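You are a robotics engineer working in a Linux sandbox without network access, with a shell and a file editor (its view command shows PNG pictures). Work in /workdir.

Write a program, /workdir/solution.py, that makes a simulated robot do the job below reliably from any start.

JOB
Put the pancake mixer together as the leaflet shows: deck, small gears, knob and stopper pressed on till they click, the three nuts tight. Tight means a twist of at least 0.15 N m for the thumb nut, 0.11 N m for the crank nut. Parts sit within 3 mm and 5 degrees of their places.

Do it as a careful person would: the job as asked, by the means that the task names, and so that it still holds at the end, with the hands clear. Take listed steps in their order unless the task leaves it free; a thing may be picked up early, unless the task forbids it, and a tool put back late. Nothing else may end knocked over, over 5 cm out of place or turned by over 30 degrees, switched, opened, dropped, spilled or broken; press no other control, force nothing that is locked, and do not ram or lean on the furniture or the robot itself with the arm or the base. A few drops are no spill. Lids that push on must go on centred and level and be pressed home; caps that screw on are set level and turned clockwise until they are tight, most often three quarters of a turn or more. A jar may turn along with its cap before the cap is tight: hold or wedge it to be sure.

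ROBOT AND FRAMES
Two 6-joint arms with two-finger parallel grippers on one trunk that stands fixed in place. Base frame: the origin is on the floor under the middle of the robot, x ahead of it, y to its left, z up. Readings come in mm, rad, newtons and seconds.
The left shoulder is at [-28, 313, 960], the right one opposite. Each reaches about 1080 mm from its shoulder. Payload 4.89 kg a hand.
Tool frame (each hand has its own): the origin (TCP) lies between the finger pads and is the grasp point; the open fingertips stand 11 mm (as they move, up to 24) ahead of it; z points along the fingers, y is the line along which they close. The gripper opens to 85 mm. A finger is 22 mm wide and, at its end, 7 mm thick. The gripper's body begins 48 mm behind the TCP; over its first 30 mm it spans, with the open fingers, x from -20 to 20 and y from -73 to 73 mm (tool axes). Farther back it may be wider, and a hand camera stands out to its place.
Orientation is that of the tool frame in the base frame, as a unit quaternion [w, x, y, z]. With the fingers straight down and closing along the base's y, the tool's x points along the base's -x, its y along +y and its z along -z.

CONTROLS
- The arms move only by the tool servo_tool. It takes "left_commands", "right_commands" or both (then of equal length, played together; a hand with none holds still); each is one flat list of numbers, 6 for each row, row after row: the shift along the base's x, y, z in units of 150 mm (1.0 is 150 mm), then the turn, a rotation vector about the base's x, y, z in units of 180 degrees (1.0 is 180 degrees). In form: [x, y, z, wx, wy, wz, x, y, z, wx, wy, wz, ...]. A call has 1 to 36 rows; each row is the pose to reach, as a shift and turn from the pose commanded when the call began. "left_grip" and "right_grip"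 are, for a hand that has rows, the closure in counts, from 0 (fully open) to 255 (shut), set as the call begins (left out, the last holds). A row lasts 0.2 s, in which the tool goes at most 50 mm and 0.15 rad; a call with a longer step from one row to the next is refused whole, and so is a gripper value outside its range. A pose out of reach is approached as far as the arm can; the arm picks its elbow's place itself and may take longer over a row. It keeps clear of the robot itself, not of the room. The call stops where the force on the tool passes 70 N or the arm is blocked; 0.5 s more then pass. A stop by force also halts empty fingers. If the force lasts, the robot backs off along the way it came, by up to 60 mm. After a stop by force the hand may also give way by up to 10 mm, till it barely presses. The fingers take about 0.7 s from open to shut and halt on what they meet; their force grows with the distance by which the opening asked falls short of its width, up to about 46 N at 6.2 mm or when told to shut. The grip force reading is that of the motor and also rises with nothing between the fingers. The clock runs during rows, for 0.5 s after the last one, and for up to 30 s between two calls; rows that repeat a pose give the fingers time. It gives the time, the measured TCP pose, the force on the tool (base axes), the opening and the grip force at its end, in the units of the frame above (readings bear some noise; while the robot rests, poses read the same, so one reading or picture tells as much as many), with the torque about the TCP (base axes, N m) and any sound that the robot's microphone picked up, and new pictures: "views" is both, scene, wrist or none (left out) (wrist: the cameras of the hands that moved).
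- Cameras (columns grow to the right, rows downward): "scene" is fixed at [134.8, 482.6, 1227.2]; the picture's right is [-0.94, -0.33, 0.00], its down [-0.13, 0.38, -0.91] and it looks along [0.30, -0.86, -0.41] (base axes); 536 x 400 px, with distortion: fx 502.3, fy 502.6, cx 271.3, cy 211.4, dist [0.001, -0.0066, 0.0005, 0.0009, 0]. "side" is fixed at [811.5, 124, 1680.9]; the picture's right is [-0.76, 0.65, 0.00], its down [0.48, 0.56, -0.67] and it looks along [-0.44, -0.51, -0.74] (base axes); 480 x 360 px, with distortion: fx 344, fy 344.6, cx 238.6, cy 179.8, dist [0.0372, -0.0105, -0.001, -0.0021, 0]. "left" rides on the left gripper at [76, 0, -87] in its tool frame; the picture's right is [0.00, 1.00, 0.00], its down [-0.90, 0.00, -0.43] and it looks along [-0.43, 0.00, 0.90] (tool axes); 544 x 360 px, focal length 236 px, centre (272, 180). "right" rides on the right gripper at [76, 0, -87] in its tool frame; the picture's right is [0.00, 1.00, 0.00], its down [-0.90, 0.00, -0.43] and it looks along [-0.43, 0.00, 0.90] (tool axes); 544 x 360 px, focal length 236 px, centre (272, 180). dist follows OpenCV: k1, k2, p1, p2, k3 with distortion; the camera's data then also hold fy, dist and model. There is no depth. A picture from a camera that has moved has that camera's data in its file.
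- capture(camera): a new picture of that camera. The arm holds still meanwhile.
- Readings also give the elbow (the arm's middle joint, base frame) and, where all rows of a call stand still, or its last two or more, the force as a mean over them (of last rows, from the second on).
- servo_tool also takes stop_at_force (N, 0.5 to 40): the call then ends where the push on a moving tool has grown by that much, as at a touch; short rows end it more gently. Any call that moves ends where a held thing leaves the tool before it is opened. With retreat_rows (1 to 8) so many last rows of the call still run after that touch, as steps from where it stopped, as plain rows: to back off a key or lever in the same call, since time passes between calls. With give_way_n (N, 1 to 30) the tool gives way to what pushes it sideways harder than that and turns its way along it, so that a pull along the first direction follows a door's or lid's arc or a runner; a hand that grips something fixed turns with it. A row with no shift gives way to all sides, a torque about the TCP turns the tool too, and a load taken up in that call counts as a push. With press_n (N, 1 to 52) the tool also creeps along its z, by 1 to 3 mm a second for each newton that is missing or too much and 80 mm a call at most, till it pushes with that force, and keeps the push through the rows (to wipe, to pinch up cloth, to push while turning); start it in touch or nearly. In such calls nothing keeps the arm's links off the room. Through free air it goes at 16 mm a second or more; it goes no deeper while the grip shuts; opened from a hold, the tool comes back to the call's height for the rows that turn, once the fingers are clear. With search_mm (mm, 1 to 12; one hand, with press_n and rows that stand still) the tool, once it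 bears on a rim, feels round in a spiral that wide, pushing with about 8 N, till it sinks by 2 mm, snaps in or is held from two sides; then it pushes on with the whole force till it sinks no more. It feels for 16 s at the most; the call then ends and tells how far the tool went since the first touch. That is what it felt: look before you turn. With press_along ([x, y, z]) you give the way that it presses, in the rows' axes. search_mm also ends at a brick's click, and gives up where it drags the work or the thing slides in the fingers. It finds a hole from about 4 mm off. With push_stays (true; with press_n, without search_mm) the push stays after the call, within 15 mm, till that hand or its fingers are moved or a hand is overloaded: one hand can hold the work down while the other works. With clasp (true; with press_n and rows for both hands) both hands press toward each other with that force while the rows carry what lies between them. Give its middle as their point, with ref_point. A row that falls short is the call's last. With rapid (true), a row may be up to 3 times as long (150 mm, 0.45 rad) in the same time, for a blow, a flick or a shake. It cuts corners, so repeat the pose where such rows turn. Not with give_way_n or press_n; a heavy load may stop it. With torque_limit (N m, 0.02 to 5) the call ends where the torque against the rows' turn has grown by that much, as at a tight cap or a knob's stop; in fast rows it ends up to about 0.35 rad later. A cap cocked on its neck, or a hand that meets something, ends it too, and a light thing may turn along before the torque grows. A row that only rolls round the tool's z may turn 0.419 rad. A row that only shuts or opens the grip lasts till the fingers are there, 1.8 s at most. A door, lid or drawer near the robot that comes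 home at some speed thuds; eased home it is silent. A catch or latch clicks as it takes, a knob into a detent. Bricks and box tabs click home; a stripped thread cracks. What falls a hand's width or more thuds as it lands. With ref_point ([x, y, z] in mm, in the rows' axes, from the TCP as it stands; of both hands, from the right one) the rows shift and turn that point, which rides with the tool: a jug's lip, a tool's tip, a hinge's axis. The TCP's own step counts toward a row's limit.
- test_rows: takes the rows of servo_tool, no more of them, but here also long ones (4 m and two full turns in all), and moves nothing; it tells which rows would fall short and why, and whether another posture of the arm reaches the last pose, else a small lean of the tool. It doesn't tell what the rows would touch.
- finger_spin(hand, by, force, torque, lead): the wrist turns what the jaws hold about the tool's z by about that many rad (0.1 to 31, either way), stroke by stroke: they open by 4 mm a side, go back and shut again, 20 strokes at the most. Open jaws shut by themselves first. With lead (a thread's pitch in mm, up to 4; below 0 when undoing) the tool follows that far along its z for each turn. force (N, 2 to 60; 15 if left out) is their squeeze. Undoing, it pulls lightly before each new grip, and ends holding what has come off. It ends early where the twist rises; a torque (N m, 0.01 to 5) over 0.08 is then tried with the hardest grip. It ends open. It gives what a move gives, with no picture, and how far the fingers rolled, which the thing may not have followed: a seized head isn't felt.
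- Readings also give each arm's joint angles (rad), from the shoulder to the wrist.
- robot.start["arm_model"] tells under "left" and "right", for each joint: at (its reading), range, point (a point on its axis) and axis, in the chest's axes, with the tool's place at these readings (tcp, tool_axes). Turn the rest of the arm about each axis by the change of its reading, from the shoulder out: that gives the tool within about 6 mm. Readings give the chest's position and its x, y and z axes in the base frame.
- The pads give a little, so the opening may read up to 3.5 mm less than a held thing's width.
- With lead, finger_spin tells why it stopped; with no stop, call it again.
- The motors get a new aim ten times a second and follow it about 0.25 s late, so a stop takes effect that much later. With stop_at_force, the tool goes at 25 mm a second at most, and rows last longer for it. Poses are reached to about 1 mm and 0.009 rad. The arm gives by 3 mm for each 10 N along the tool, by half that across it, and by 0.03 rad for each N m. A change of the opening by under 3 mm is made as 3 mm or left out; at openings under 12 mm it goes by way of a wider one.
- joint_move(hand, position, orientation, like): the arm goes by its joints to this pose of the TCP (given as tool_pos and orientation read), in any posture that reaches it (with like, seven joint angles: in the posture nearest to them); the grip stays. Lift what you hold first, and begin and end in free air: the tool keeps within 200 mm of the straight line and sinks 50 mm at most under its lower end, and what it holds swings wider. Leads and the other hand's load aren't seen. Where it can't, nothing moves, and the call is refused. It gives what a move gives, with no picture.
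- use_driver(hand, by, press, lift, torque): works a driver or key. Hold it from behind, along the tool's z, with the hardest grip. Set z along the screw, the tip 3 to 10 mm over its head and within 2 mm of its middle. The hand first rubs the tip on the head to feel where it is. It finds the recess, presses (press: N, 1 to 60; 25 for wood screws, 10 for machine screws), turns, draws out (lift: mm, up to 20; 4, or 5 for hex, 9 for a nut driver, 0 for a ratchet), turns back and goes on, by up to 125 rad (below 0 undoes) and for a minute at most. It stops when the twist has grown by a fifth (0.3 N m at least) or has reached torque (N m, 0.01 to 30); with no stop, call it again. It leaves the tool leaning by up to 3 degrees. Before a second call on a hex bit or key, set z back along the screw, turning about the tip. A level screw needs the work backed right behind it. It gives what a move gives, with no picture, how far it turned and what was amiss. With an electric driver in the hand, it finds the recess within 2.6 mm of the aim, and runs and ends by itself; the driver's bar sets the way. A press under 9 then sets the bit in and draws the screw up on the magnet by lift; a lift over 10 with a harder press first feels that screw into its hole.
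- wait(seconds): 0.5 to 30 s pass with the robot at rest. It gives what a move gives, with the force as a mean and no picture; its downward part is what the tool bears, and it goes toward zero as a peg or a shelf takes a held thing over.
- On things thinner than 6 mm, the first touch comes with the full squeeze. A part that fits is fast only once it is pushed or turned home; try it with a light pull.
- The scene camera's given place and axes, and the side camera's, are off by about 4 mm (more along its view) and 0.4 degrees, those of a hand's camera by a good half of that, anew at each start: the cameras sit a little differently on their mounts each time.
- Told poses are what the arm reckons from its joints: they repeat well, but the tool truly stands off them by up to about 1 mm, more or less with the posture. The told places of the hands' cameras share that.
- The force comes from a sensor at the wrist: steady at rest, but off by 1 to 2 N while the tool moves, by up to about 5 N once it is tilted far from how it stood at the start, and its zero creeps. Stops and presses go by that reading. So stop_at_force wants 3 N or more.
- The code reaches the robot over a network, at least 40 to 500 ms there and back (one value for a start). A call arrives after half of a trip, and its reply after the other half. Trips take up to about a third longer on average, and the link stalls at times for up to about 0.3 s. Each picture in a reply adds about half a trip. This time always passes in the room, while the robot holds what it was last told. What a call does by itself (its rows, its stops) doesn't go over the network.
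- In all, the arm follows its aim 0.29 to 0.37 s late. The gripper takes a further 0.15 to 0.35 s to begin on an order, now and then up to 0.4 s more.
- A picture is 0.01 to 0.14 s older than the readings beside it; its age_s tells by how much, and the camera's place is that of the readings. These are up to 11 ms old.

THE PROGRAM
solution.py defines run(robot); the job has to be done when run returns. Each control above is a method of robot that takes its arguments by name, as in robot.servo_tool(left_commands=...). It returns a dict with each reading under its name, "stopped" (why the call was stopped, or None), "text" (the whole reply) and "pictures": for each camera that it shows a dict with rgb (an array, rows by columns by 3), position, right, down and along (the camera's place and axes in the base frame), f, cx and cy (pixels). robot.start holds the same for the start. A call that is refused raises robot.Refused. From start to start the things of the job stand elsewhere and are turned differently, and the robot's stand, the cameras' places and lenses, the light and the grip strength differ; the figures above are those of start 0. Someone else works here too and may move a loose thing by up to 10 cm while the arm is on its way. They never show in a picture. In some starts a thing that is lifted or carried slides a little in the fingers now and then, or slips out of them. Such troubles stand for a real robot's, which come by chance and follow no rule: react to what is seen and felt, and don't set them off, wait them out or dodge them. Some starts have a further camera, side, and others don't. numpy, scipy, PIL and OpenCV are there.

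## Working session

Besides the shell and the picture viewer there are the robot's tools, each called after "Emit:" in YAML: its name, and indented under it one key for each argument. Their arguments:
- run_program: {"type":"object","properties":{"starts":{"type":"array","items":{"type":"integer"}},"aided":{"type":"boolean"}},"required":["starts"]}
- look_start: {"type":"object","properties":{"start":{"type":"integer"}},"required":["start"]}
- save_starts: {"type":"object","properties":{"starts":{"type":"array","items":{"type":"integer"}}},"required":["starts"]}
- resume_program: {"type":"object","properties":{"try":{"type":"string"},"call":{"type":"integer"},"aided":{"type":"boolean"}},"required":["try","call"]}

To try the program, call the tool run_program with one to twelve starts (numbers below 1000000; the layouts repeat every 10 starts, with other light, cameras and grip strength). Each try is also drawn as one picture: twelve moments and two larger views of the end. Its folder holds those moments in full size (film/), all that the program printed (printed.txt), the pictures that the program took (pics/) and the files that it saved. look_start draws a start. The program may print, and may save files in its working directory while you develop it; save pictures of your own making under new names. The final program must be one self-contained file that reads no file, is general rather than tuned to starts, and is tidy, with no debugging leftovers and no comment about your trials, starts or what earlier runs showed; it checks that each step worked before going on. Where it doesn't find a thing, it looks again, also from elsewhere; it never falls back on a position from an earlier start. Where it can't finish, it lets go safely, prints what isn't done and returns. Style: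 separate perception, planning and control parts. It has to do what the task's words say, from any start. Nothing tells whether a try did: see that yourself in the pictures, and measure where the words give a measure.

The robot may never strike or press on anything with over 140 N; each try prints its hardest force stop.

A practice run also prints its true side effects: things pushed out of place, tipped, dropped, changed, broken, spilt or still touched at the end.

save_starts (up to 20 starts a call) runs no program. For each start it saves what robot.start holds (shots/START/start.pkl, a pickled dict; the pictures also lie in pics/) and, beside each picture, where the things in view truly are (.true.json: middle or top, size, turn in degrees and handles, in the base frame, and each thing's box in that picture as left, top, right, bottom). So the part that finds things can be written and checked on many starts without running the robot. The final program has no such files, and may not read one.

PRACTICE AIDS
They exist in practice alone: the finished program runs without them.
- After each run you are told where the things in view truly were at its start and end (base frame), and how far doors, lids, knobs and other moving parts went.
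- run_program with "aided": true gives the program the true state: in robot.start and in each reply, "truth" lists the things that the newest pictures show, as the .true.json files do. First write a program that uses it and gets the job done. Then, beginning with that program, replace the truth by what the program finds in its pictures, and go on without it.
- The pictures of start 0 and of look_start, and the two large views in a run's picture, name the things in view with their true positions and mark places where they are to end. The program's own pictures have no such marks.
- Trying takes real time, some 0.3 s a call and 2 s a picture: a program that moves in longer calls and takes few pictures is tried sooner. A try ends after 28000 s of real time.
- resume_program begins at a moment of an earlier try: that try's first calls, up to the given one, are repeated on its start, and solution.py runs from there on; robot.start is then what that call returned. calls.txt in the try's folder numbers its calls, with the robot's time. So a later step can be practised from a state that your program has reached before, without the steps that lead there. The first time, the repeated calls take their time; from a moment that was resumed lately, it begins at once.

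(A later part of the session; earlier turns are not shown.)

```bash
cd /workdir; cat src/00_head.py src/10_shapes.py src/40_kin.py dev/trace.py
```

```text
"""Puts the pancake mixer together in the leaflet's order, with the right hand and its camera.

Lengths are in mm and angles in rad. A pose is a 4 x 4 matrix. A part's own frame has its origin
in the middle of its underside and its z along the axis on which it is fitted.
"""
import contextlib
import functools
import itertools
from dataclasses import dataclass, replace

import cv2
import numpy as np
from scipy import ndimage
from scipy.spatial.transform import Rotation

# ======================================================================================
# Geometry
# ======================================================================================

EX, EY, EZ = np.eye(3)
rad = np.radians


class Trouble(Exception):
    """A step did not work as planned."""


def unit(v):
    v = np.asarray(v, float)
    return v / np.maximum(np.linalg.norm(v, axis=-1, keepdims=True), 1e-9)


def turn(vector):
    return Rotation.from_rotvec(vector).as_matrix()


def turn_between(a, b):
    """The rotation vector that takes the orientation of pose a to that of pose b."""
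    return Rotation.from_matrix(b[:3, :3] @ a[:3, :3].T).as_rotvec()


def swing(a, b):
    """The smallest rotation that takes direction a to direction b."""
    axis = np.cross(a, b)
    if np.linalg.norm(axis) < 1e-9:
        axis = np.cross(a, EX if abs(a[0]) < 0.9 else EY)
    return turn(unit(axis) * angle(a, b))


def angle(a, b):
    return np.arccos(np.clip(np.sum(unit(a) * unit(b), axis=-1), -1, 1))


def wrap(a, period=2 * np.pi):
    return (a + period / 2) % period - period / 2


def heading(a):
    return np.array([np.cos(a), np.sin(a), 0.0])


def pose(position=(0, 0, 0), rotation=None):
    matrix = np.eye(4)
    matrix[:3, 3] = position
    if rotation is not None:
        matrix[:3, :3] = rotation
    return matrix


def level(position, yaw=0.0):
    return pose(position, turn(EZ * yaw))


def shifted(matrix, shift):
    return pose(matrix[:3, 3] + shift, matrix[:3, :3])


def inverse(matrix):
    return pose(-matrix[:3, :3].T @ matrix[:3, 3], matrix[:3, :3].T)


def apply(matrix, points):
    return np.asarray(points, float) @ matrix[:3, :3].T + matrix[:3, 3]


def yaw_of(matrix):
    return np.arctan2(matrix[1, 0], matrix[0, 0])


def tilt_of(matrix):
    return angle(matrix[:3, 2], EZ)


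def grid(*axes):
    return np.stack(np.meshgrid(*axes, indexing="ij"), -1).reshape(-1, len(axes)).astype(float)


# ======================================================================================
# Shapes
# ======================================================================================


@dataclass(frozen=True)
class Lathe:
    """A round body, given by (height, radius) pairs. `to` sweeps its axis along a line, `spread` over a rectangle."""
    profile: tuple
    at: tuple = (0, 0)
    to: tuple = None
    taper: float = 0.0
    spread: tuple = None
    teeth: int = 0
    coloured: bool = True
    airy: bool = False

    def tooth(self, bearing):
        """How far the outline lies inside the circle of the teeth's tips."""
        if not self.teeth:
            return 0.0
        phase = np.abs(wrap(bearing * self.teeth)) / np.pi
        return -np.interp(phase, (0.2, 0.8), (0, 4.5))

    def distance(self, points):
        heights, radii = np.array(self.profile, float).T
        x, y, z = points[..., 0] - self.at[0], points[..., 1] - self.at[1], points[..., 2]
        radius = np.interp(z, heights, radii)
        if self.to:
            dx, dy = np.subtract(self.to, self.at)
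            share = np.clip((x * dx + y * dy) / (dx * dx + dy * dy), 0, 1)
            x, y, radius = x - share * dx, y - share * dy, radius + share * self.taper
        if self.spread:
            x, y = np.maximum(np.abs(x) - self.spread[0], 0), np.maximum(np.abs(y) - self.spread[1], 0)
        if self.teeth:
            radius = radius + self.tooth(np.arctan2(y, x))
        side, end = np.hypot(x, y) - radius, np.maximum(heights[0] - z, z - heights[-1])
        return np.where((side > 0) & (end > 0), np.hypot(side, end), np.maximum(side, end))

    def ends(self):
        """The corners of the swept axis, each with what it adds to the radius."""
        if self.spread:
            return [(corner, 0.0) for corner in np.unique(grid((-1, 1), (-1, 1)) * self.spread, axis=0)]
        return [(self.at, 0.0)] + ([(self.to, self.taper)] if self.to else [])

    def outline(self, height, radius, spacing):
        """Evenly spaced points around the body at one height, with their tangents."""
        bearings = np.linspace(-np.pi, np.pi, 1441)
        ring = np.c_[np.cos(bearings), np.sin(bearings)]
        circles = np.array([centre + ring * np.reshape(radius + extra + self.tooth(bearings), (-1, 1))
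                            for centre, extra in self.ends()])
        line = circles[np.sum(circles * ring, -1).argmax(0), np.arange(len(ring))]
        line = np.vstack([line[:-1], line[:1]])
        length = np.r_[0, np.cumsum(np.linalg.norm(np.diff(line, axis=0), axis=1))]
        marks = np.linspace(0, length[-1], max(12, int(length[-1] / spacing)), endpoint=False)

        def along(s):
            return np.column_stack([np.interp(s % length[-1], length, c) for c in line.T] + [np.full(len(s), height)])

        return along(marks), unit(along(marks + 0.2) - along(marks - 0.2))

    def creases(self):
        """The profile's corners that show as edges."""
        line = np.array(self.profile, float)
        steps = np.diff(line, axis=0)
        bends = angle(steps[:-1], steps[1:]) > rad(25)
        return [] if self.airy else line[np.r_[True, bends, True]]

    def flanks(self, eye, spacing):
        """Points on the lines along which the body's side turns away from the eye, with their tangents."""
        found = []
        for (centre, extra), sign in itertools.product([] if self.teeth else self.ends(), (-1, 1)):
            offset, line = eye[:2] - centre, []
            for (low, below), (high, above) in zip(self.profile, self.profile[1:]):
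                slope = (above - below) / (high - low)
                cosine = (below + extra + slope * (eye[2] - low)) / max(np.hypot(*offset), 1e-6)
                bearing = np.arctan2(offset[1], offset[0]) + sign * np.arccos(np.clip(cosine, -1, 1))
                is_side = high - low > 1
                line += [(low, below, bearing, is_side and abs(cosine) < 0.95), (high, above, bearing, is_side)]
            for index, (a, b) in enumerate(zip(line, line[1:])):
                if a[3] and (index % 2 == 0 or line[index + 2][3] and (a[0], a[1]) not in map(tuple, self.creases())):
                    count = int(np.hypot(b[0] - a[0], a[1] * (b[2] - a[2])) / spacing + 0.5)
                    height, radius, bearing = np.linspace(a[:3], b[:3], 2 * count + 1).T
                    points = np.c_[centre + (radius + extra)[:, None] * np.c_[np.cos(bearing), np.sin(bearing)], height]
                    found.append((points[1::2], unit(points[2::2] - points[:-1:2])))
        return found


class Shape:
    """Bodies less holes. `period` is the yaw after which it looks the same (0 if round).

    `skin` holds points all over it; `core` is the middle of the bodies that have the part's colour.
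    """

    def __init__(self, bodies, holes=(), period=0.0, spacing=2.0):
        self.bodies, self.holes, self.period, self.spacing = list(bodies), list(holes), period, spacing
        slices = [(b, pair) for b in self.bodies for pair in zip(b.profile, b.profile[1:]) if pair[1][0] - pair[0][0] > 0.1]
        self.hulls = [np.vstack([b.outline(*corner, max(spacing, corner[1] / 4))[0] for corner in pair])
                      for b, pair in slices]
        self.tinted = [hull for hull, (b, _) in zip(self.hulls, slices) if b.coloured]
        self.skin = np.vstack([b.outline(z, np.interp(z, *np.array(b.profile).T), 5.0)[0] for b in self.bodies
                               for z in np.union1d(np.array(b.profile)[:, 0],
                                                   np.arange(b.profile[0][0], b.profile[-1][0], 6.0))])
        low, high = self.skin.min(0), self.skin.max(0)
        self.middle, self.half_size, self.height = (low + high) / 2, (high - low) / 2, high[2]
        self.radius = np.linalg.norm(self.skin - self.middle, axis=1).max()
        tinted = np.vstack(self.tinted)
        self.core = (tinted.min(0) + tinted.max(0)) / 2
        self.core_radius = np.linalg.norm(tinted - self.core, axis=1).max()
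        rims = [lathe.outline(*corner, spacing) for lathe in self.bodies + self.holes for corner in lathe.creases()]
        points, tangents = (np.vstack(column) for column in zip(*rims))
        real = (np.abs(self.distance(points)) < 0.15) | (self._hollow(points) < 0.15)
        self.rims = points[real], tangents[real]

    def _hollow(self, points):
        return np.min([np.full(points.shape[:-1], np.inf)] + [hole.distance(points) for hole in self.holes], axis=0)

    def distance(self, points, airy=True):
        """Signed distance from the surface, with the holes filled; `airy` counts wire cages as solid."""
        return np.min([b.distance(points) for b in self.bodies if airy or not b.airy], axis=0)

    def hides(self, points, eye, depth=0.25):
        """Which points are hidden from the eye by this shape; all in the shape's frame."""
        rays = unit(eye - points)
        closest = np.sum((self.middle - points) * rays, 1)
        miss = np.linalg.norm(points + closest[:, None] * rays - self.middle, axis=1)
        hidden = np.zeros(len(points), bool)
        near = (miss < self.radius) & (closest > -self.radius)
        if near.any():
            begin = np.maximum(closest[near] - self.radius, 0)[:, None]
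            steps = begin + 0.8 + 2 * self.radius * np.linspace(0, 1, int(12 + self.radius / 2)) ** 1.6
            probes = points[near, None] + steps[..., None] * rays[near, None]
            solid = self.distance(probes, airy=False) < -depth
            if self.holes:
                solid[solid] = self._hollow(probes[solid]) > depth
            hidden[near] = solid.any(1)
        return hidden

    def edges(self, eye):
        """The edge points that an eye at this place sees, with their tangents."""
        far = np.linalg.norm(eye - self.middle)
        return self._edges(tuple(np.round((eye - self.middle) / far * 12)), round(5 * np.log(far)))

    @functools.lru_cache(maxsize=3000)
    def _edges(self, direction, log_distance):
        eye = self.middle + unit(direction) * np.exp(log_distance / 5)
        flanks = [line for body in self.bodies for line in body.flanks(eye, self.spacing)]
        points, tangents = self.rims
        if flanks:
            extra, directions = (np.vstack(column) for column in zip(*flanks))
            real = np.abs(self.distance(extra)) < 0.15
            points, tangents = np.vstack([points, extra[real]]), np.vstack([tangents, directions[real]])
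        seen = ~self.hides(points, eye)
        return points[seen], tangents[seen]


def rod(low, high, radius, **more):
    return Lathe(((low, radius), (high, radius)), **more)


def steps(*levels, **more):
    """A body of stacked cylinders, each given as (low, high, radius)."""
    return Lathe(tuple(corner for low, high, r in levels for corner in ((low + 1e-3, r), (high, r))), **more)

# ======================================================================================
# Planning: reach, clearance and routes
# ======================================================================================


class Kinematics:
    """Closed-form model of the right arm with its elbow up, measured from the robot's arm model."""

    def __init__(self, start):
        model = start["arm_model"]["right"]
        point = np.array(model["point"]) + start["chest position"]
        axis = np.array(model["axis"])
        tcp = np.array(model["tcp"]) + start["chest position"]

        def across(v, direction):
            return np.linalg.norm(v - (v @ direction) * direction)

        self.base = point[0]
        self.upper = across(point[3] - point[1], axis[1])
        self.fore = across(point[4] - point[3], axis[1])
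        self.side = abs((point[5] - point[0]) @ axis[1])
        self.wrist = abs((point[6] - point[5]) @ axis[5])
        self.hand = abs((tcp - point[5]) @ axis[6])
        self.elbow_range = (model["range"][3][0] + 0.25, model["range"][3][1] - 0.12)
        self.roll_limit = model["range"][6][1] - 0.08

    def _frame(self, position, direction):
        """The wrist's middle, the arm's forward and sideways directions, and the tool's x at zero roll."""
        centre = position - self.hand * direction
        offset = centre - self.base
        reach = np.maximum(np.hypot(offset[..., 0], offset[..., 1]), self.side + 1)
        pan = np.arctan2(offset[..., 1], offset[..., 0]) - np.arcsin(self.side / reach)
        forward = np.stack([np.cos(pan), np.sin(pan), 0 * pan], -1)
        sideways = np.cross(EZ, forward)
        return centre, forward, sideways, unit(np.cross(sideways, direction))

    def roll(self, tools):
        """The angle of the last joint."""
        direction = tools[..., :3, 2]
        neutral = self._frame(tools[..., :3, 3], direction)[3]
        x = tools[..., :3, 0]
        return np.arctan2(np.sum(np.cross(neutral, x) * direction, -1), np.sum(neutral * x, -1))

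    def tool(self, position, direction, roll):
        """The tool pose with its z along direction and the last joint at roll."""
        direction = unit(direction)
        x = turn(direction * roll) @ self._frame(np.asarray(position, float), direction)[3]
        return pose(position, np.column_stack([x, np.cross(direction, x), direction]))

    def solve(self, tools):
        """Whether each pose is within reach, and the middles of the balls that cover the arm's links."""
        position, direction = tools[..., :3, 3], tools[..., :3, 2]
        centre, forward, sideways, neutral = self._frame(position, direction)
        wrist = centre + self.wrist * neutral
        out, up = np.sum((wrist - self.base) * forward, -1), wrist[..., 2] - self.base[2]
        cosine = (out ** 2 + up ** 2 - self.upper ** 2 - self.fore ** 2) / (2 * self.upper * self.fore)
        bend = np.arccos(np.clip(cosine, -1, 1))
        lift = np.arctan2(up, out) + np.arctan2(self.fore * np.sin(bend), self.upper + self.fore * np.cos(bend))
        elbow = self.base + self.upper * (np.cos(lift)[..., None] * forward + np.sin(lift)[..., None] * EZ)
        knuckle = wrist - self.side * sideways
        reachable = ((bend > self.elbow_range[0]) & (bend < self.elbow_range[1]) & (out > 0)
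                     & (np.abs(self.roll(tools)) < self.roll_limit)
                     & (np.abs(np.sum(sideways * direction, -1)) < 0.9))
        links = [(elbow + self.side * sideways, elbow, 2), (elbow, knuckle, 7), (knuckle - 20 * sideways, wrist, 3),
                 (wrist + 15 * neutral, centre, 2), (centre - 15 * direction, centre + 90 * direction, 3)]
        return reachable, np.stack([a + t * (b - a) for a, b, n in links for t in np.linspace(0, 1, n)], -2)

    def path(self, start, end):
        """Poses from start to end, one servo row apart, along which the last joint stays in its range."""
        ends = np.array([start, end])
        rolls, offsets = self.roll(ends), ends[:, :3, 3] - self.base
        bearings = np.arctan2(offsets[:, 1], offsets[:, 0])
        radii = np.hypot(offsets[:, 0], offsets[:, 1])

        def at(t):
            arc = self.base + np.interp(t, (0, 1), radii) * heading(np.interp(t, (0, 1), bearings))
            position = (1 - t) * start[:3, 3] + t * end[:3, 3]
            if abs(bearings[1] - bearings[0]) > 0.5:
                position[:2] = arc[:2]
            return self.tool(position, (1 - t) * start[:3, 2] + t * end[:3, 2], np.interp(t, (0, 1), rolls))

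        probe = [at(t) for t in np.linspace(0, 1, 9)]
        pace = max(max(np.linalg.norm(b[:3, 3] - a[:3, 3]) / 42, np.linalg.norm(turn_between(a, b)) / 0.13)
                   for a, b in zip(probe, probe[1:]))
        count = max(1, int(np.ceil(8 * pace)))
        return [at(t) for t in np.arange(1, count + 1) / count]



import pickle,time,sys,traceback
np.set_printoptions(precision=1,suppress=True,linewidth=220)
TN={'bowl':'mixer bowl','deck':'gear deck','stopper':'filler stopper','beater':'wire beater','large gear':'large gear wheel','cover':'gear cover','knob':'crank knob'}
LOG=[];JOB=[];NC=[0];TAG=['']
def say(*a): print('[%4.0f #%d]'%(JOB[0].arm.reading['time_s'],NC[0]),*a,flush=True)
def cmp(t):
    c=apply(t.pose,t.shape.middle);tr=[u for u in JOB[0].arm.reading.get('truth') or LAST[0] if u['name']==TN.get(t.kind.name,t.kind.name)]
    s='%s %s tilt %.1f yaw %.1f'%(t.kind.name,c,np.degrees(tilt_of(t.pose)),np.degrees(yaw_of(t.pose)))
    if tr: u=min(tr,key=lambda u:np.linalg.norm(c-u['centre']));s+=' | true %+.1f %+.1f %+.1f tilt %d yaw %d'%(*(u['centre']-c),u['tilt'],u['yaw'])
    return s
LAST=[[]]
def wrap_(cls,name,after=None,before=None):
    f=getattr(cls,name)
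    def g(self,*a,**k):
        old=TAG[0]
        if cls is not Arm: TAG[0]=name if name not in('look','travel') else old
        if before: before(self,*a,**k)
        try: r=f(self,*a,**k)
        finally: TAG[0]=old
        if after: after(self,r,*a,**k)
        return r
    setattr(cls,name,g)
def a_servo(self,r,rows,grip=None,**o):
    NC[0]+=1;R=self.reading;LAST[0]=R.get('truth') or LAST[0]
    hs=[l for l in R['text'].splitlines() if 'heard' in l]
    if r or hs or 'press_n' in o or 'torque_limit' in o or grip==0:
        say('   ',TAG[0],{k:v for k,v in o.items() if k!='right_grip'},self.tool[:3,3],'roll %.2f'%self.kinematics.roll(self.tool),'F',self.force,'tq %.3f'%self.twist,'op',self.opening,(r or '')[:38],' '.join(hs)[:60])
wrap_(Arm,'servo',a_servo)
def a_look(self,v):
    p=self.reading['pictures']['right'];j=JOB[0]
    LOG.append(dict(name=TAG[0],n=NC[0],png=cv2.imencode('.png',p['rgb'])[1],f=p['f'],cx=p['cx'],cy=p['cy'],tool=self.tool,opening=self.opening,mount=self.camera.mount,truth=self.reading.get('truth'),
      things=[(t.kind.name,t.pose.copy(),t.fitted) for t in j.scene.things],load=j.hand.load and (j.hand.load.kind.name,j.hand.load.held)))
wrap_(Arm,'look',a_look)
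wrap_(Lookout,'take_stock',lambda s,r:say('stock',[(t.kind.name,round(np.degrees(tilt_of(t.pose)))) for t in s.scene.things[3:] if t.kind is not CUP],'mount',s.arm.camera.mount[:3,3]-NOMINAL_MOUNT[:3,3]))
wrap_(Lookout,'inspect',lambda s,r,t:say('inspect',r,cmp(t),'merits',np.array(MER[-4:])*100),lambda s,t:MER.clear())
MER=[];_rec=recognise
def recognise(*a):
    r=_rec(*a);MER.append(max(r[1],-1));return r
wrap_(Lookout,'is_still_there',lambda s,r,t:r or say('NOT THERE',cmp(t)))
wrap_(Lookout,'find_on_seat',lambda s,r,t,v:say('on seat',r,cmp(t),'q %.2f'%edge_quality(t,v,[o for o in s.scene.assembly() if o is not t and o.kind is not BOWL]),'in deck',apply(inverse(s.base().pose),t.pose[:3,3]),'%.1f'%np.degrees(yaw_of(inverse(s.base().pose)@t.pose))))
B=[None]
def b_fa(s,*a,**k): B[0]=s.base().pose.copy()
wrap_(Lookout,'follow_assembly',lambda s,r,v,sc=(),**k:say('  assembly',r,len(v),'moved',np.round((s.base().pose-B[0])[:2,3],2).tolist(),'%.2f'%np.degrees(turn_between(B[0],s.base().pose)[2]),'q %.2f'%edge_quality(s.base(),v[-1:],[t for t in s.scene.assembly() if t.kind not in(BOWL,DECK)]+list(sc)),cmp(s.base()).split('|')[-1]),b_fa)
def a_ih(s,r,load,v,*a):
    say('  in hand',np.round(apply(r,load.pinched)-apply(load.held,load.pinched),2).tolist(),np.degrees(turn_between(load.held,r)),'q %.2f'%edge_quality(Thing(load.kind,v.tool@r),[v]),cmp(Thing(load.kind,v.tool@r)).split('|')[-1])
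wrap_(Lookout,'in_hand',a_ih)
wrap_(Hand,'take',None,lambda s,t,tr:say('take',t.kind.name,'band',t.kind.bands.index(tr.load.band),'pitch %.0f'%np.degrees(angle(tr.load.held[:3,2],-EZ)),'off %.0f depth %.1f'%(apply(tr.load.held,tr.load.pinched)[0],fingertip(tr.load.band.width)-apply(tr.load.held,tr.load.pinched)[2]),'open',tr.opening,'goal',tr.goal[:3,3],'tilt %.0f'%np.degrees(tilt_of(tr.goal))))
P=[None]
def b_li(s,placed,*a): P[0]=placed
wrap_(Hand,'lower_into',lambda s,r,placed,*a:say('  lowered',(s.thing.pose-placed)[:3,3]),b_li)
def a_feel(s,r,*a,**k):
    if TAG[0]=='lower_into' and r: say('      at',(JOB[0].hand.thing.pose-P[0])[:3,3])
wrap_(Arm,'feel',a_feel)
for n in('screw','push','put_down','press_home','carry'): wrap_(Hand,n)
for n in('view_assembly','locate','calibrate'): wrap_(Lookout,n)
wrap_(Job,'bring');wrap_(Job,'check',lambda s,r,st:say('CHECK',st.kind.name,r))
def run(robot):
    j=Job(robot);JOB.append(j)
    try: j.run()
    except Exception: traceback.print_exc(file=sys.stdout)
    finally: pickle.dump(dict(log=LOG,row=j.scene.row,leaflet=j.scene.leaflet,white=j.lookout.white,start={a:b for a,b in robot.start.items() if a!='pictures'}),open('log.pkl','wb'))
```

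```bash
cd /workdir; ls runs | tail -5; sed -n 1,60p runs/014_start37/printed.txt | cut -c1-220; sed -n 1,40p runs/014_start32/printed.txt | cut -c1-220
```

```text
013_start27
013_start28
014_start32
014_start37
014_start38
[ 108 #50] stock [('deck', 0), ('cover', 0), ('large gear', 0), ('crank arm', 0), ('beater', 0), ('beater', 0), ('knob', 0), ('stopper', 0), ('small gear', 39), ('small gear', 0), ('thumb nut', 0), ('thumb nut', 0), ('cr
[ 154 #56]   assembly True 3 moved [1.57, 0.46] -0.01 q 0.48  true +0.1 +0.8 -0.5 tilt 0 yaw 132
[ 171 #62] inspect True deck [499.3 -80.9 785.2] tilt 0.0 yaw 31.2 | true -0.3 +0.9 -0.2 tilt 0 yaw 31 merits [115.4]
[ 171 #62] take deck band 0 pitch 0 off 0 depth 15.0 open 26 goal [ 411.9 -462.8  837.5] tilt 0
[ 185 #67]     take {} [499.7 -80.8 788.2] roll -0.40 F [-0.9 -1.1  3.4] tq 0.030 op 11.5  
[ 186 #68]   in hand [-0.41, -0.01, 0.08] [-0.1  0.  -0. ] q 0.67  true -0.7 -0.2 -0.1 tilt 0 yaw 31
[ 194 #71]   in hand [0.01, 0.03, 0.26] [-0.  0.  0.] q 0.57  true -0.0 +0.7 +0.7 tilt 0 yaw -60
[ 194 #71]   assembly False 4 moved [0.0, 0.0] 0.00 q 0.00  true +0.1 +0.8 -0.5 tilt 0 yaw 132
Trying again: the mixer is no longer where it was seen.
[ 201 #73]   in hand [-0.04, -0.0, 0.24] [-0.1  0.1 -0.2] q 0.69  true -0.8 +0.2 +0.6 tilt 0 yaw 31
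[ 208 #76]     put_down {'stop_at_force': 3} [499.6 -80.6 788. ] roll -0.39 F [ 0.2 -0.4 -0.2] tq 0.020 op 11.5 stopped in row 7 (right hand): the for 
[ 227 #84]   assembly True 3 moved [-0.21, 0.03] -0.01 q 0.41  true +0.3 +0.7 -0.5 tilt 0 yaw 132
[ 245 #90] inspect True deck [506.9 -99.8 785.2] tilt 0.0 yaw 32.7 | true +0.1 +0.8 -0.2 tilt 0 yaw 33 merits [ 52.7 119.5]
[ 245 #90] take deck band 0 pitch 0 off 0 depth 15.0 open 26 goal [ 411.7 -462.7  837.5] tilt 0
[ 258 #95]     take {} [ 507.1 -100.4  787.7] roll -0.47 F [-0.1 -0.9  0. ] tq 0.010 op 11.5  
[ 260 #96]   in hand [-0.33, -0.02, 0.09] [-0.  -0.  -0.3] q 0.61  true -0.6 -0.1 -0.1 tilt 0 yaw 33
[ 268 #99]   in hand [-0.03, 0.0, 0.33] [-0.1  0.1  0.1] q 0.56  true +0.4 +0.4 -0.0 tilt 0 yaw -60
[ 268 #99]   assembly False 4 moved [0.0, 0.0] 0.00 q 0.00  true +0.3 +0.7 -0.5 tilt 0 yaw 132
Trying again: the mixer is no longer where it was seen.
[ 275 #101]   in hand [-0.05, 0.01, 0.37] [-0.1  0.2 -0.1] q 0.64  true -0.0 +0.3 +1.2 tilt 0 yaw 33
[ 281 #104]     put_down {'stop_at_force': 3} [ 506.2 -100.5  788. ] roll -0.47 F [ 0.1 -0.7 -2.1] tq 0.020 op 11.5 stopped in row 6 (right hand): the for 
[ 301 #112]   assembly True 3 moved [0.12, -0.07] -0.01 q 0.41  true +0.2 +0.8 -0.5 tilt 0 yaw 132
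[ 318 #118] inspect True deck [ 511.2 -111.   785.2] tilt 0.0 yaw 33.3 | true -0.2 +1.0 -0.2 tilt 0 yaw 34 merits [121.8]
[ 318 #118] take deck band 0 pitch 0 off 0 depth 15.0 open 26 goal [ 411.8 -462.8  837.5] tilt 0
[ 331 #123]     take {} [ 511.5 -110.5  788.1] roll -0.50 F [ 0.  -0.8  0. ] tq 0.020 op 11.5  
[ 332 #124]   in hand [-0.33, -0.05, 0.13] [ 0.  -0.1 -0.2] q 0.61  true -0.4 +0.7 -0.0 tilt 0 yaw 34
[ 340 #127]   in hand [0.04, 0.01, 0.48] [ 0.  0. -0.] q 0.56  true +0.2 +0.5 -0.4 tilt 0 yaw -60
[ 340 #127]   assembly False 4 moved [0.0, 0.0] 0.00 q 0.00  true +0.2 +0.8 -0.5 tilt 0 yaw 132
Trying again: the mixer is no longer where it was seen.
[ 347 #129]   in hand [-0.01, -0.0, 0.46] [ 0.   0.1 -0.1] q 0.67  true -0.4 +0.6 +0.7 tilt 0 yaw 33
[ 353 #132]     put_down {'stop_at_force': 3} [ 511.2 -111.   788.5] roll -0.50 F [-0.3 -0.8 -1.4] tq 0.030 op 11.5 stopped in row 6 (right hand): the for 
[ 373 #140]   assembly True 3 moved [-0.14, 0.17] -0.01 q 0.39  true +0.3 +0.6 -0.6 tilt 0 yaw 132
[ 390 #146] inspect True deck [ 512.  -116.4  785.1] tilt 0.0 yaw 33.7 | true +0.0 +0.4 -0.1 tilt 0 yaw 34 merits [122.6]
[ 390 #146] take deck band 0 pitch 0 off 0 depth 15.0 open 26 goal [ 411.7 -462.6  837.6] tilt 0
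[ 403 #151]     take {} [ 512.9 -116.6  788. ] roll -0.51 F [-0.3 -0.6  0.4] tq -0.020 op 11.5  
[ 404 #152]   in hand [-0.63, -0.05, 0.11] [ 0. -0. -0.] q 0.63  true -0.0 +0.5 -0.0 tilt 0 yaw 34
[ 413 #155]   in hand [0.01, 0.01, 0.38] [0. 0. 0.] q 0.54  true +0.3 +0.5 -0.3 tilt 0 yaw -60
[ 413 #155]   assembly False 4 moved [0.0, 0.0] 0.00 q 0.00  true +0.3 +0.6 -0.6 tilt 0 yaw 132
Trying again: the mixer is no longer where it was seen.
[ 420 #157]   in hand [-0.03, -0.0, 0.35] [ 0.   0.1 -0. ] q 0.66  true -0.4 +0.7 +0.4 tilt 0 yaw 34
[ 426 #160]     put_down {'stop_at_force': 3} [ 512.3 -117.   788.4] roll -0.52 F [ 0.2 -1.  -1.5] tq 0.020 op 11.5 stopped in row 7 (right hand): the for 
[ 446 #168]   assembly True 3 moved [-0.05, -0.08] -0.01 q 0.39  true +0.4 +0.7 -0.6 tilt 0 yaw 132
[ 462 #174] inspect True deck [ 514.8 -124.5  785.2] tilt 0.0 yaw 34.3 | true +0.2 +0.5 -0.2 tilt 0 yaw 35 merits [123.4]
[ 462 #174] take deck band 0 pitch 0 off 0 depth 15.0 open 26 goal [ 411.6 -462.7  837.6] tilt 0
[ 475 #179]     take {} [ 514.4 -124.4  788.4] roll -0.53 F [-0.3 -0.7  1. ] tq 0.030 op 11.5  
[ 476 #180]   in hand [0.01, -0.03, 0.15] [ 0.  -0.  -0.2] q 0.57  true -0.6 +0.3 -0.0 tilt 0 yaw 35
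[ 484 #183]   in hand [0.03, 0.01, 0.55] [0.  0.1 0.1] q 0.56  true +0.3 +0.1 -0.4 tilt 0 yaw -60
[ 484 #183]   assembly False 4 moved [0.0, 0.0] 0.00 q 0.00  true +0.4 +0.7 -0.6 tilt 0 yaw 132
Trying again: the mixer is no longer where it was seen.
[ 491 #185]   in hand [-0.03, 0.01, 0.54] [0.  0.2 0. ] q 0.61  true -0.9 +0.5 +0.7 tilt 0 yaw 34
[ 498 #188]     put_down {'stop_at_force': 3} [ 515.  -124.3  788.4] roll -0.52 F [-0.3 -1.4  0.2] tq 0.070 op 11.5 stopped in row 7 (right hand): the for 
[ 517 #196]   assembly True 3 moved [0.39, -0.06] -0.01 q 0.42  true -0.0 +0.8 -0.6 tilt 0 yaw 132
[ 534 #202] inspect True deck [ 517.1 -131.5  785.1] tilt 0.0 yaw 34.5 | true -0.1 +0.5 -0.1 tilt 0 yaw 35 merits [122.3]
[ 534 #202] take deck band 0 pitch 0 off 0 depth 15.0 open 26 goal [ 412.  -462.8  837.6] tilt 0
[ 547 #207]     take {} [ 516.8 -131.2  787.9] roll -0.29 F [ 0.  -0.9 -0.2] tq -0.010 op 12.0  
[ 548 #208]   in hand [-0.34, -0.02, 0.13] [ 0.  -0.1  0. ] q 0.64  true -0.3 -0.0 -0.0 tilt 0 yaw 35
[ 556 #211]   in hand [-0.0, 0.01, 0.51] [-0.   0.2  0. ] q 0.57  true -0.0 +0.9 +0.6 tilt 0 yaw -60
[ 556 #211]   assembly False 4 moved [0.0, 0.0] 0.00 q 0.00  true -0.0 +0.8 -0.6 tilt 0 yaw 132
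Trying again: the mixer is no longer where it was seen.
[ 563 #213]   in hand [-0.09, 0.02, 0.36] [-0.   0.2  0. ] q 0.63  true -0.8 +0.1 +0.2 tilt 0 yaw 35
[ 102 #50] stock [('deck', 0), ('cover', 0), ('large gear', 24), ('crank arm', 25), ('beater', 86), ('beater', 86), ('knob', 0), ('stopper', 0), ('small gear', 0), ('small gear', 88), ('thumb nut', 0), ('thumb nut', 0), 
[ 149 #56]   assembly True 3 moved [-1.56, 2.52] 0.04 q 0.53  true -0.4 -0.4 -0.5 tilt 0 yaw -166
[ 165 #62] inspect True deck [ 559.7 -136.2  785.3] tilt 0.0 yaw -92.9 | true +0.3 +0.2 -0.3 tilt 0 yaw -93 merits [133.9]
[ 165 #62] take deck band 0 pitch 0 off 0 depth 15.0 open 26 goal [ 528.5 -469.6  837.5] tilt 0
[ 176 #67]     take {} [ 560.1 -136.   787.7] roll 0.08 F [0.4 1.4 0.1] tq 0.020 op 11.6  
[ 177 #68]   in hand [-0.26, 0.04, -0.12] [0.  0.  0.1] q 0.63  true +0.1 -0.0 -0.4 tilt 0 yaw -93
[ 184 #71]   in hand [0.01, 0.02, -0.25] [0. 0. 0.] q 0.61  true +0.2 -0.3 -0.1 tilt 0 yaw -120
[ 184 #71]   assembly False 4 moved [0.0, 0.0] 0.00 q 0.00  true -0.4 -0.4 -0.5 tilt 0 yaw -166
Trying again: the mixer is no longer where it was seen.
[ 190 #73]   in hand [-0.07, 0.03, -0.23] [0.  0.  0.1] q 0.60  true -0.4 +0.2 -0.0 tilt 0 yaw -93
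[ 196 #76]     put_down {'stop_at_force': 3} [ 559.9 -136.2  787.5] roll 0.07 F [0.9 2.  0.2] tq 0.030 op 11.6 stopped in row 7 (right hand): the for 
[ 215 #84]   assembly True 3 moved [-0.02, -0.15] 0.04 q 0.53  true -0.4 -0.3 -0.6 tilt 0 yaw -166
[ 231 #90] inspect True deck [ 559.3 -136.2  785.3] tilt 0.0 yaw -92.7 | true -0.3 +0.2 -0.3 tilt 0 yaw -93 merits [133.8]
[ 231 #90] take deck band 0 pitch 0 off 0 depth 15.0 open 26 goal [ 528.4 -469.7  837.6] tilt 0
[ 243 #95]     take {} [ 559.2 -136.2  786.9] roll 0.06 F [0.8 1.5 0.1] tq 0.010 op 11.6  
[ 244 #96]   in hand [-0.33, 0.06, -0.03] [ 0.  -0.   0.1] q 0.65  true -0.6 +0.0 -0.3 tilt 0 yaw -93
[ 251 #99]   in hand [-0.02, 0.02, -0.07] [-0.  0.  0.] q 0.60  true -0.4 +0.5 +0.0 tilt 0 yaw -120
[ 251 #99]   assembly False 4 moved [0.0, 0.0] 0.00 q 0.00  true -0.4 -0.3 -0.6 tilt 0 yaw -166
Trying again: the mixer is no longer where it was seen.
[ 257 #101]   in hand [-0.05, 0.02, -0.03] [-0.   0.   0.1] q 0.59  true -0.0 -0.4 -0.1 tilt 0 yaw -93
[ 263 #104]     put_down {'stop_at_force': 3} [ 559.2 -136.   787. ] roll 0.06 F [0.5 1.4 1.4] tq 0.050 op 11.6 stopped in row 7 (right hand): the for 
[ 282 #112]   assembly True 3 moved [-0.05, 0.03] 0.02 q 0.54  true -0.4 -0.3 -0.6 tilt 0 yaw -166
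[ 297 #118] inspect True deck [ 559.2 -136.   785.3] tilt 0.0 yaw -92.8 | true -0.2 -0.0 -0.3 tilt 0 yaw -93 merits [134.2]
[ 297 #118] take deck band 0 pitch 0 off 0 depth 15.0 open 26 goal [ 528.4 -469.7  837.6] tilt 0
[ 308 #123]     take {} [ 559.1 -135.7  788.1] roll 0.07 F [0.6 1.3 0.6] tq -0.020 op 11.6  
[ 310 #124]   in hand [-0.37, 0.06, -0.05] [-0.1 -0.1  0. ] q 0.64  true -0.5 -0.4 -0.3 tilt 0 yaw -93
[ 316 #127]   in hand [0.14, -0.01, 0.95] [ 0.  -0.8 -0.5] q 0.33  true -0.4 +0.4 -4.6 tilt 0 yaw -120
[ 316 #127]   assembly False 4 moved [0.0, 0.0] 0.00 q 0.00  true -0.4 -0.3 -0.6 tilt 0 yaw -166
Trying again: the mixer is no longer where it was seen.
[ 322 #129]   in hand [-0.39, 0.01, 3.98] [0.1 1.8 0.3] q 0.56  true +0.1 +0.2 -0.6 tilt 2 yaw -93
[ 328 #132]     put_down {'stop_at_force': 3} [ 558.9 -135.9  793.9] roll 0.08 F [ 0.5  1.2 -2. ] tq 0.020 op 11.6 stopped in row 6 (right hand): the for 
[ 347 #140]   assembly True 3 moved [-0.12, -0.06] 0.02 q 0.53  true -0.3 -0.2 -0.6 tilt 0 yaw -166
[ 363 #146] inspect True deck [ 559.5 -135.6  785.2] tilt 0.0 yaw -93.2 | true -0.5 -0.4 -0.2 tilt 0 yaw -93 merits [133.2]
[ 363 #146] take deck band 0 pitch 0 off 0 depth 15.0 open 26 goal [ 528.3 -469.8  837.6] tilt 0
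[ 374 #151]     take {} [ 559.  -136.   787.6] roll 0.08 F [0.2 1.4 0. ] tq 0.010 op 11.6  
[ 375 #152]   in hand [-0.09, 0.06, -0.12] [0.1 0.  0. ] q 0.61  true -0.6 -0.2 -0.4 tilt 0 yaw -93
[ 382 #155]   in hand [0.01, 0.01, -0.29] [ 0.  -0.   0.1] q 0.62  true -0.7 -0.2 +0.2 tilt 0 yaw -120
[ 382 #155]   assembly False 4 moved [0.0, 0.0] 0.00 q 0.00  true -0.3 -0.2 -0.6 tilt 0 yaw -166
Trying again: the mixer is no longer where it was seen.
[ 388 #157]   in hand [-0.08, 0.02, -0.24] [-0.   0.   0.2] q 0.59  true -0.2 -0.1 -0.7 tilt 0 yaw -93
```

```bash
cd /workdir; cat src/20_fit.py src/22_camera.py
```

```text
# ======================================================================================
# Perception: pictures and the fitting of shapes to them
# ======================================================================================


def sample(image, pixels):
    """Bilinear samples of an image at an array of (column, row) places."""
    if not pixels.size:
        return np.zeros(pixels.shape[:-1] + image.shape[2:], np.float32)
    flat = pixels.reshape(len(pixels), -1, 2).astype(np.float32)
    values = cv2.remap(image, flat[..., 0], flat[..., 1], cv2.INTER_LINEAR, borderMode=cv2.BORDER_REPLICATE)
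    return values.reshape(pixels.shape[:-1] + image.shape[2:])


class Lens:
    """A pinhole camera at a pose whose axes are the picture's right, its down and the way it looks."""

    def __init__(self, camera, focal, centre):
        self.camera, self.focal, self.centre = camera, focal, np.array(centre, float)

    @property
    def eye(self):
        return self.camera[:3, 3]

    def depth(self, points):
        return (points - self.eye) @ self.camera[:3, 2]

    def project(self, points):
        local = (points - self.eye) @ self.camera[:3, :3]
        return self.centre + self.focal * local[..., :2] / np.maximum(local[..., 2:], 1.0)

    def rays(self, pixels):
        flat = (np.asarray(pixels, float) - self.centre) / self.focal
        return unit(np.concatenate([flat, np.ones_like(flat[..., :1])], -1)) @ self.camera[:3, :3].T

    def at_height(self, pixels, height):
        rays = self.rays(pixels)
        return self.eye + rays * ((height - self.eye[2]) / np.minimum(rays[..., 2:], -1e-3))


class View(Lens):
    """A picture of the hand camera. `free` marks the pixels that the gripper does not cover."""

    def __init__(self, rgb, tool, mount, focal, centre, free):
        super().__init__(tool @ mount, focal, centre)
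        self.tool, self.layers = tool, {}
        self.image = cv2.GaussianBlur(rgb.astype(np.float32), (0, 0), 0.6)
        self.free = free.astype(np.float32)
        self.free[:3] = self.free[-3:] = self.free[:, :3] = self.free[:, -3:] = 0
        self.floor = 0.25 * np.percentile(self.image, 80)

    def shows(self, points):
        return sample(self.free, self.project(points)) > 0.99

    def trace(self, points, tangents):
        """Where edge points fall in the picture, and the directions across the edge there."""
        pixels = self.project(points)
        along = unit(self.project(points + 0.1 * tangents) - pixels)
        return pixels, np.c_[-along[:, 1], along[:, 0]]

    def find_edges(self, pixels, normals, reach):
        """For each place: how far along its normal the nearest clear edge lies, and that edge's contrast."""
        across = np.arange(-reach - 1.0, reach + 1.01, 0.5)
        sideways = np.array([-0.7, 0.0, 0.7])[:, None, None] * np.c_[normals[:, 1], -normals[:, 0]][:, None, None]
        lines = pixels[:, None, None] + across[:, None] * normals[:, None, None] + sideways
        profile = sample(self.image, lines).mean(1)
        slope = np.linalg.norm(profile[:, 2:] - profile[:, :-2], axis=-1)
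        contrast = slope / (profile[:, 1:-1].mean(-1) + self.floor)
        peaks = (slope[:, 1:-1] >= slope[:, :-2]) & (slope[:, 1:-1] > slope[:, 2:])
        merit = peaks * np.sqrt(contrast[:, 1:-1]) * np.exp(-0.5 * (across[2:-2] / (0.8 * reach)) ** 2)
        best, rows = merit.argmax(1) + 1, np.arange(len(pixels))
        before, peak, after = (slope[rows, best + k] for k in (-1, 0, 1))
        offset = across[1:-1][best] + 0.25 * (before - after) / np.minimum(before - 2 * peak + after, -1e-6)
        found = merit.max(1) > 0
        return np.where(found, offset, 0.0), np.where(found, contrast[rows, best], 0.0)


def visible_edges(thing, view, others=()):
    """The thing's edge points and tangents that show in the view, in the thing's frame."""
    points, tangents = thing.shape.edges(apply(inverse(thing.pose), view.eye))
    world = apply(thing.pose, points)
    seen = view.shows(world) & (view.depth(world) > 20)
    for other in others:
        seen[seen] = ~other.hides(world[seen], view.eye)
    return points[seen], tangents[seen]


def edge_terms(placed, view, points, tangents, reach):
    """Edge points in the world, their offsets in pixels, their weights, and how a shift moves them."""
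    world = apply(placed, points)
    pixels, normals = view.trace(world, tangents @ placed[:3, :3].T)
    offsets, contrast = view.find_edges(pixels, normals, reach)
    weights = np.clip((contrast - 0.015) / 0.1, 0, 1) / (1 + (offsets / (0.3 * reach)) ** 2)
    flat = (pixels - view.centre) / view.focal
    gain = np.c_[normals, -np.sum(normals * flat, 1)] @ view.camera[:3, :3].T
    return world, offsets, weights, gain * (view.focal / view.depth(world))[:, None]


def twisted(placed, pivot, twist):
    """The pose after a shift twist[:3] and a turn twist[3:] about the pivot."""
    rotation = turn(twist[3:])
    return pose(pivot + twist[:3] + rotation @ (placed[:3, 3] - pivot), rotation @ placed[:3, :3])


def stiffness(axes, shifts, turns):
    """A prior's information matrix, from its spreads along and about the given axes."""
    matrix = np.zeros((6, 6))
    matrix[:3, :3] = axes @ np.diag(np.power(shifts, -2.0)) @ axes.T
    matrix[3:, 3:] = axes @ np.diag(np.power(turns, -2.0)) @ axes.T
    return matrix


LOOSE = stiffness(np.eye(3), (20, 20, 20), (1, 1, 1))


def refine(thing, views, others=(), reaches=(5, 3, 2), prior=LOOSE, pivot=None):
    """The thing, moved till its edges lie on those of the views. The prior holds it to where it was."""
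    anchor = placed = thing.pose
    pivot = thing.shape.core if pivot is None else pivot
    for reach in reaches:
        edges = [(view, *visible_edges(Thing(thing.kind, placed), view, others)) for view in views]
        edges = [entry for entry in edges if len(entry[1]) > 5]
        for _ in range(3 if edges else 0):
            middle = apply(placed, pivot)
            world, offsets, weights, gain = (np.concatenate(column) for column in
                                             zip(*(edge_terms(placed, *entry, reach) for entry in edges)))
            rows = np.c_[gain, np.cross(world - middle, gain)]
            drift = np.r_[middle - apply(anchor, pivot), turn_between(anchor, placed)]
            system = rows.T @ (rows * weights[:, None]) + prior + 0.05 * LOOSE
            if not thing.shape.period:
                system[3:, 3:] += 1e6 * np.outer(placed[:3, 2], placed[:3, 2])
            placed = twisted(placed, middle, np.linalg.solve(system, rows.T @ (weights * offsets) - prior @ drift))
    return Thing(thing.kind, placed)


NOMINAL_MOUNT = pose((75.7, 0, -87.3), [[0, -0.9026, -0.4304], [1, 0, 0], [0, -0.4304, 0.9026]])


class HandCamera:
    """Turns the hand camera's pictures into views, and finds out how the camera really sits on the hand."""

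    def __init__(self):
        self.mount = NOMINAL_MOUNT

    def view(self, picture, tool, opening):
        lens = Lens(self.mount, picture["f"], (picture["cx"] - 0.5, picture["cy"] - 0.5))
        covered = np.zeros(picture["rgb"].shape[:2], np.uint8)
        fingers, hand = gripper_boxes(opening)
        for box in fingers + hand[:3]:
            cv2.fillConvexPoly(covered, cv2.convexHull(np.int32(np.round(lens.project(box_corners(box))))), 1)
        return View(picture["rgb"], tool, self.mount, lens.focal, lens.centre, cv2.dilate(covered, np.ones((7, 7))) == 0)

    def calibrate(self, thing, views):
        """Fits the mount and the thing's pose together, to views from several sides; returns the thing."""
        placed = thing.pose
        prior = np.diag([0.01] * 6 + [1.0] * 3 + [1e5] * 3)
        for reach in (7, 5, 3, 2, 2):
            edges = [(view, *visible_edges(Thing(thing.kind, placed), view)) for view in views]
            for _ in range(3):
                error = inverse(NOMINAL_MOUNT) @ self.mount
                system, pull = prior.copy(), -prior @ np.r_[np.zeros(6), error[:3, 3], turn_between(np.eye(4), error)]
                for view, points, tangents in (entry for entry in edges if len(entry[1]) > 5):
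                    world, offsets, weights, gain = edge_terms(placed, view, points, tangents, reach)
                    axes = view.camera[:3, :3]
                    rows = np.c_[gain, np.cross(world - placed[:3, 3], gain),
                                 -gain @ axes, -np.cross(world - view.eye, gain) @ axes]
                    system += rows.T @ (rows * weights[:, None])
                    pull += rows.T @ (weights * offsets)
                step = np.linalg.solve(system, pull)
                placed = twisted(placed, placed[:3, 3], step[:6])
                self.mount = self.mount @ pose(step[6:9], turn(step[9:]))
                for view in views:
                    view.camera = view.tool @ self.mount
        return Thing(thing.kind, placed)
```

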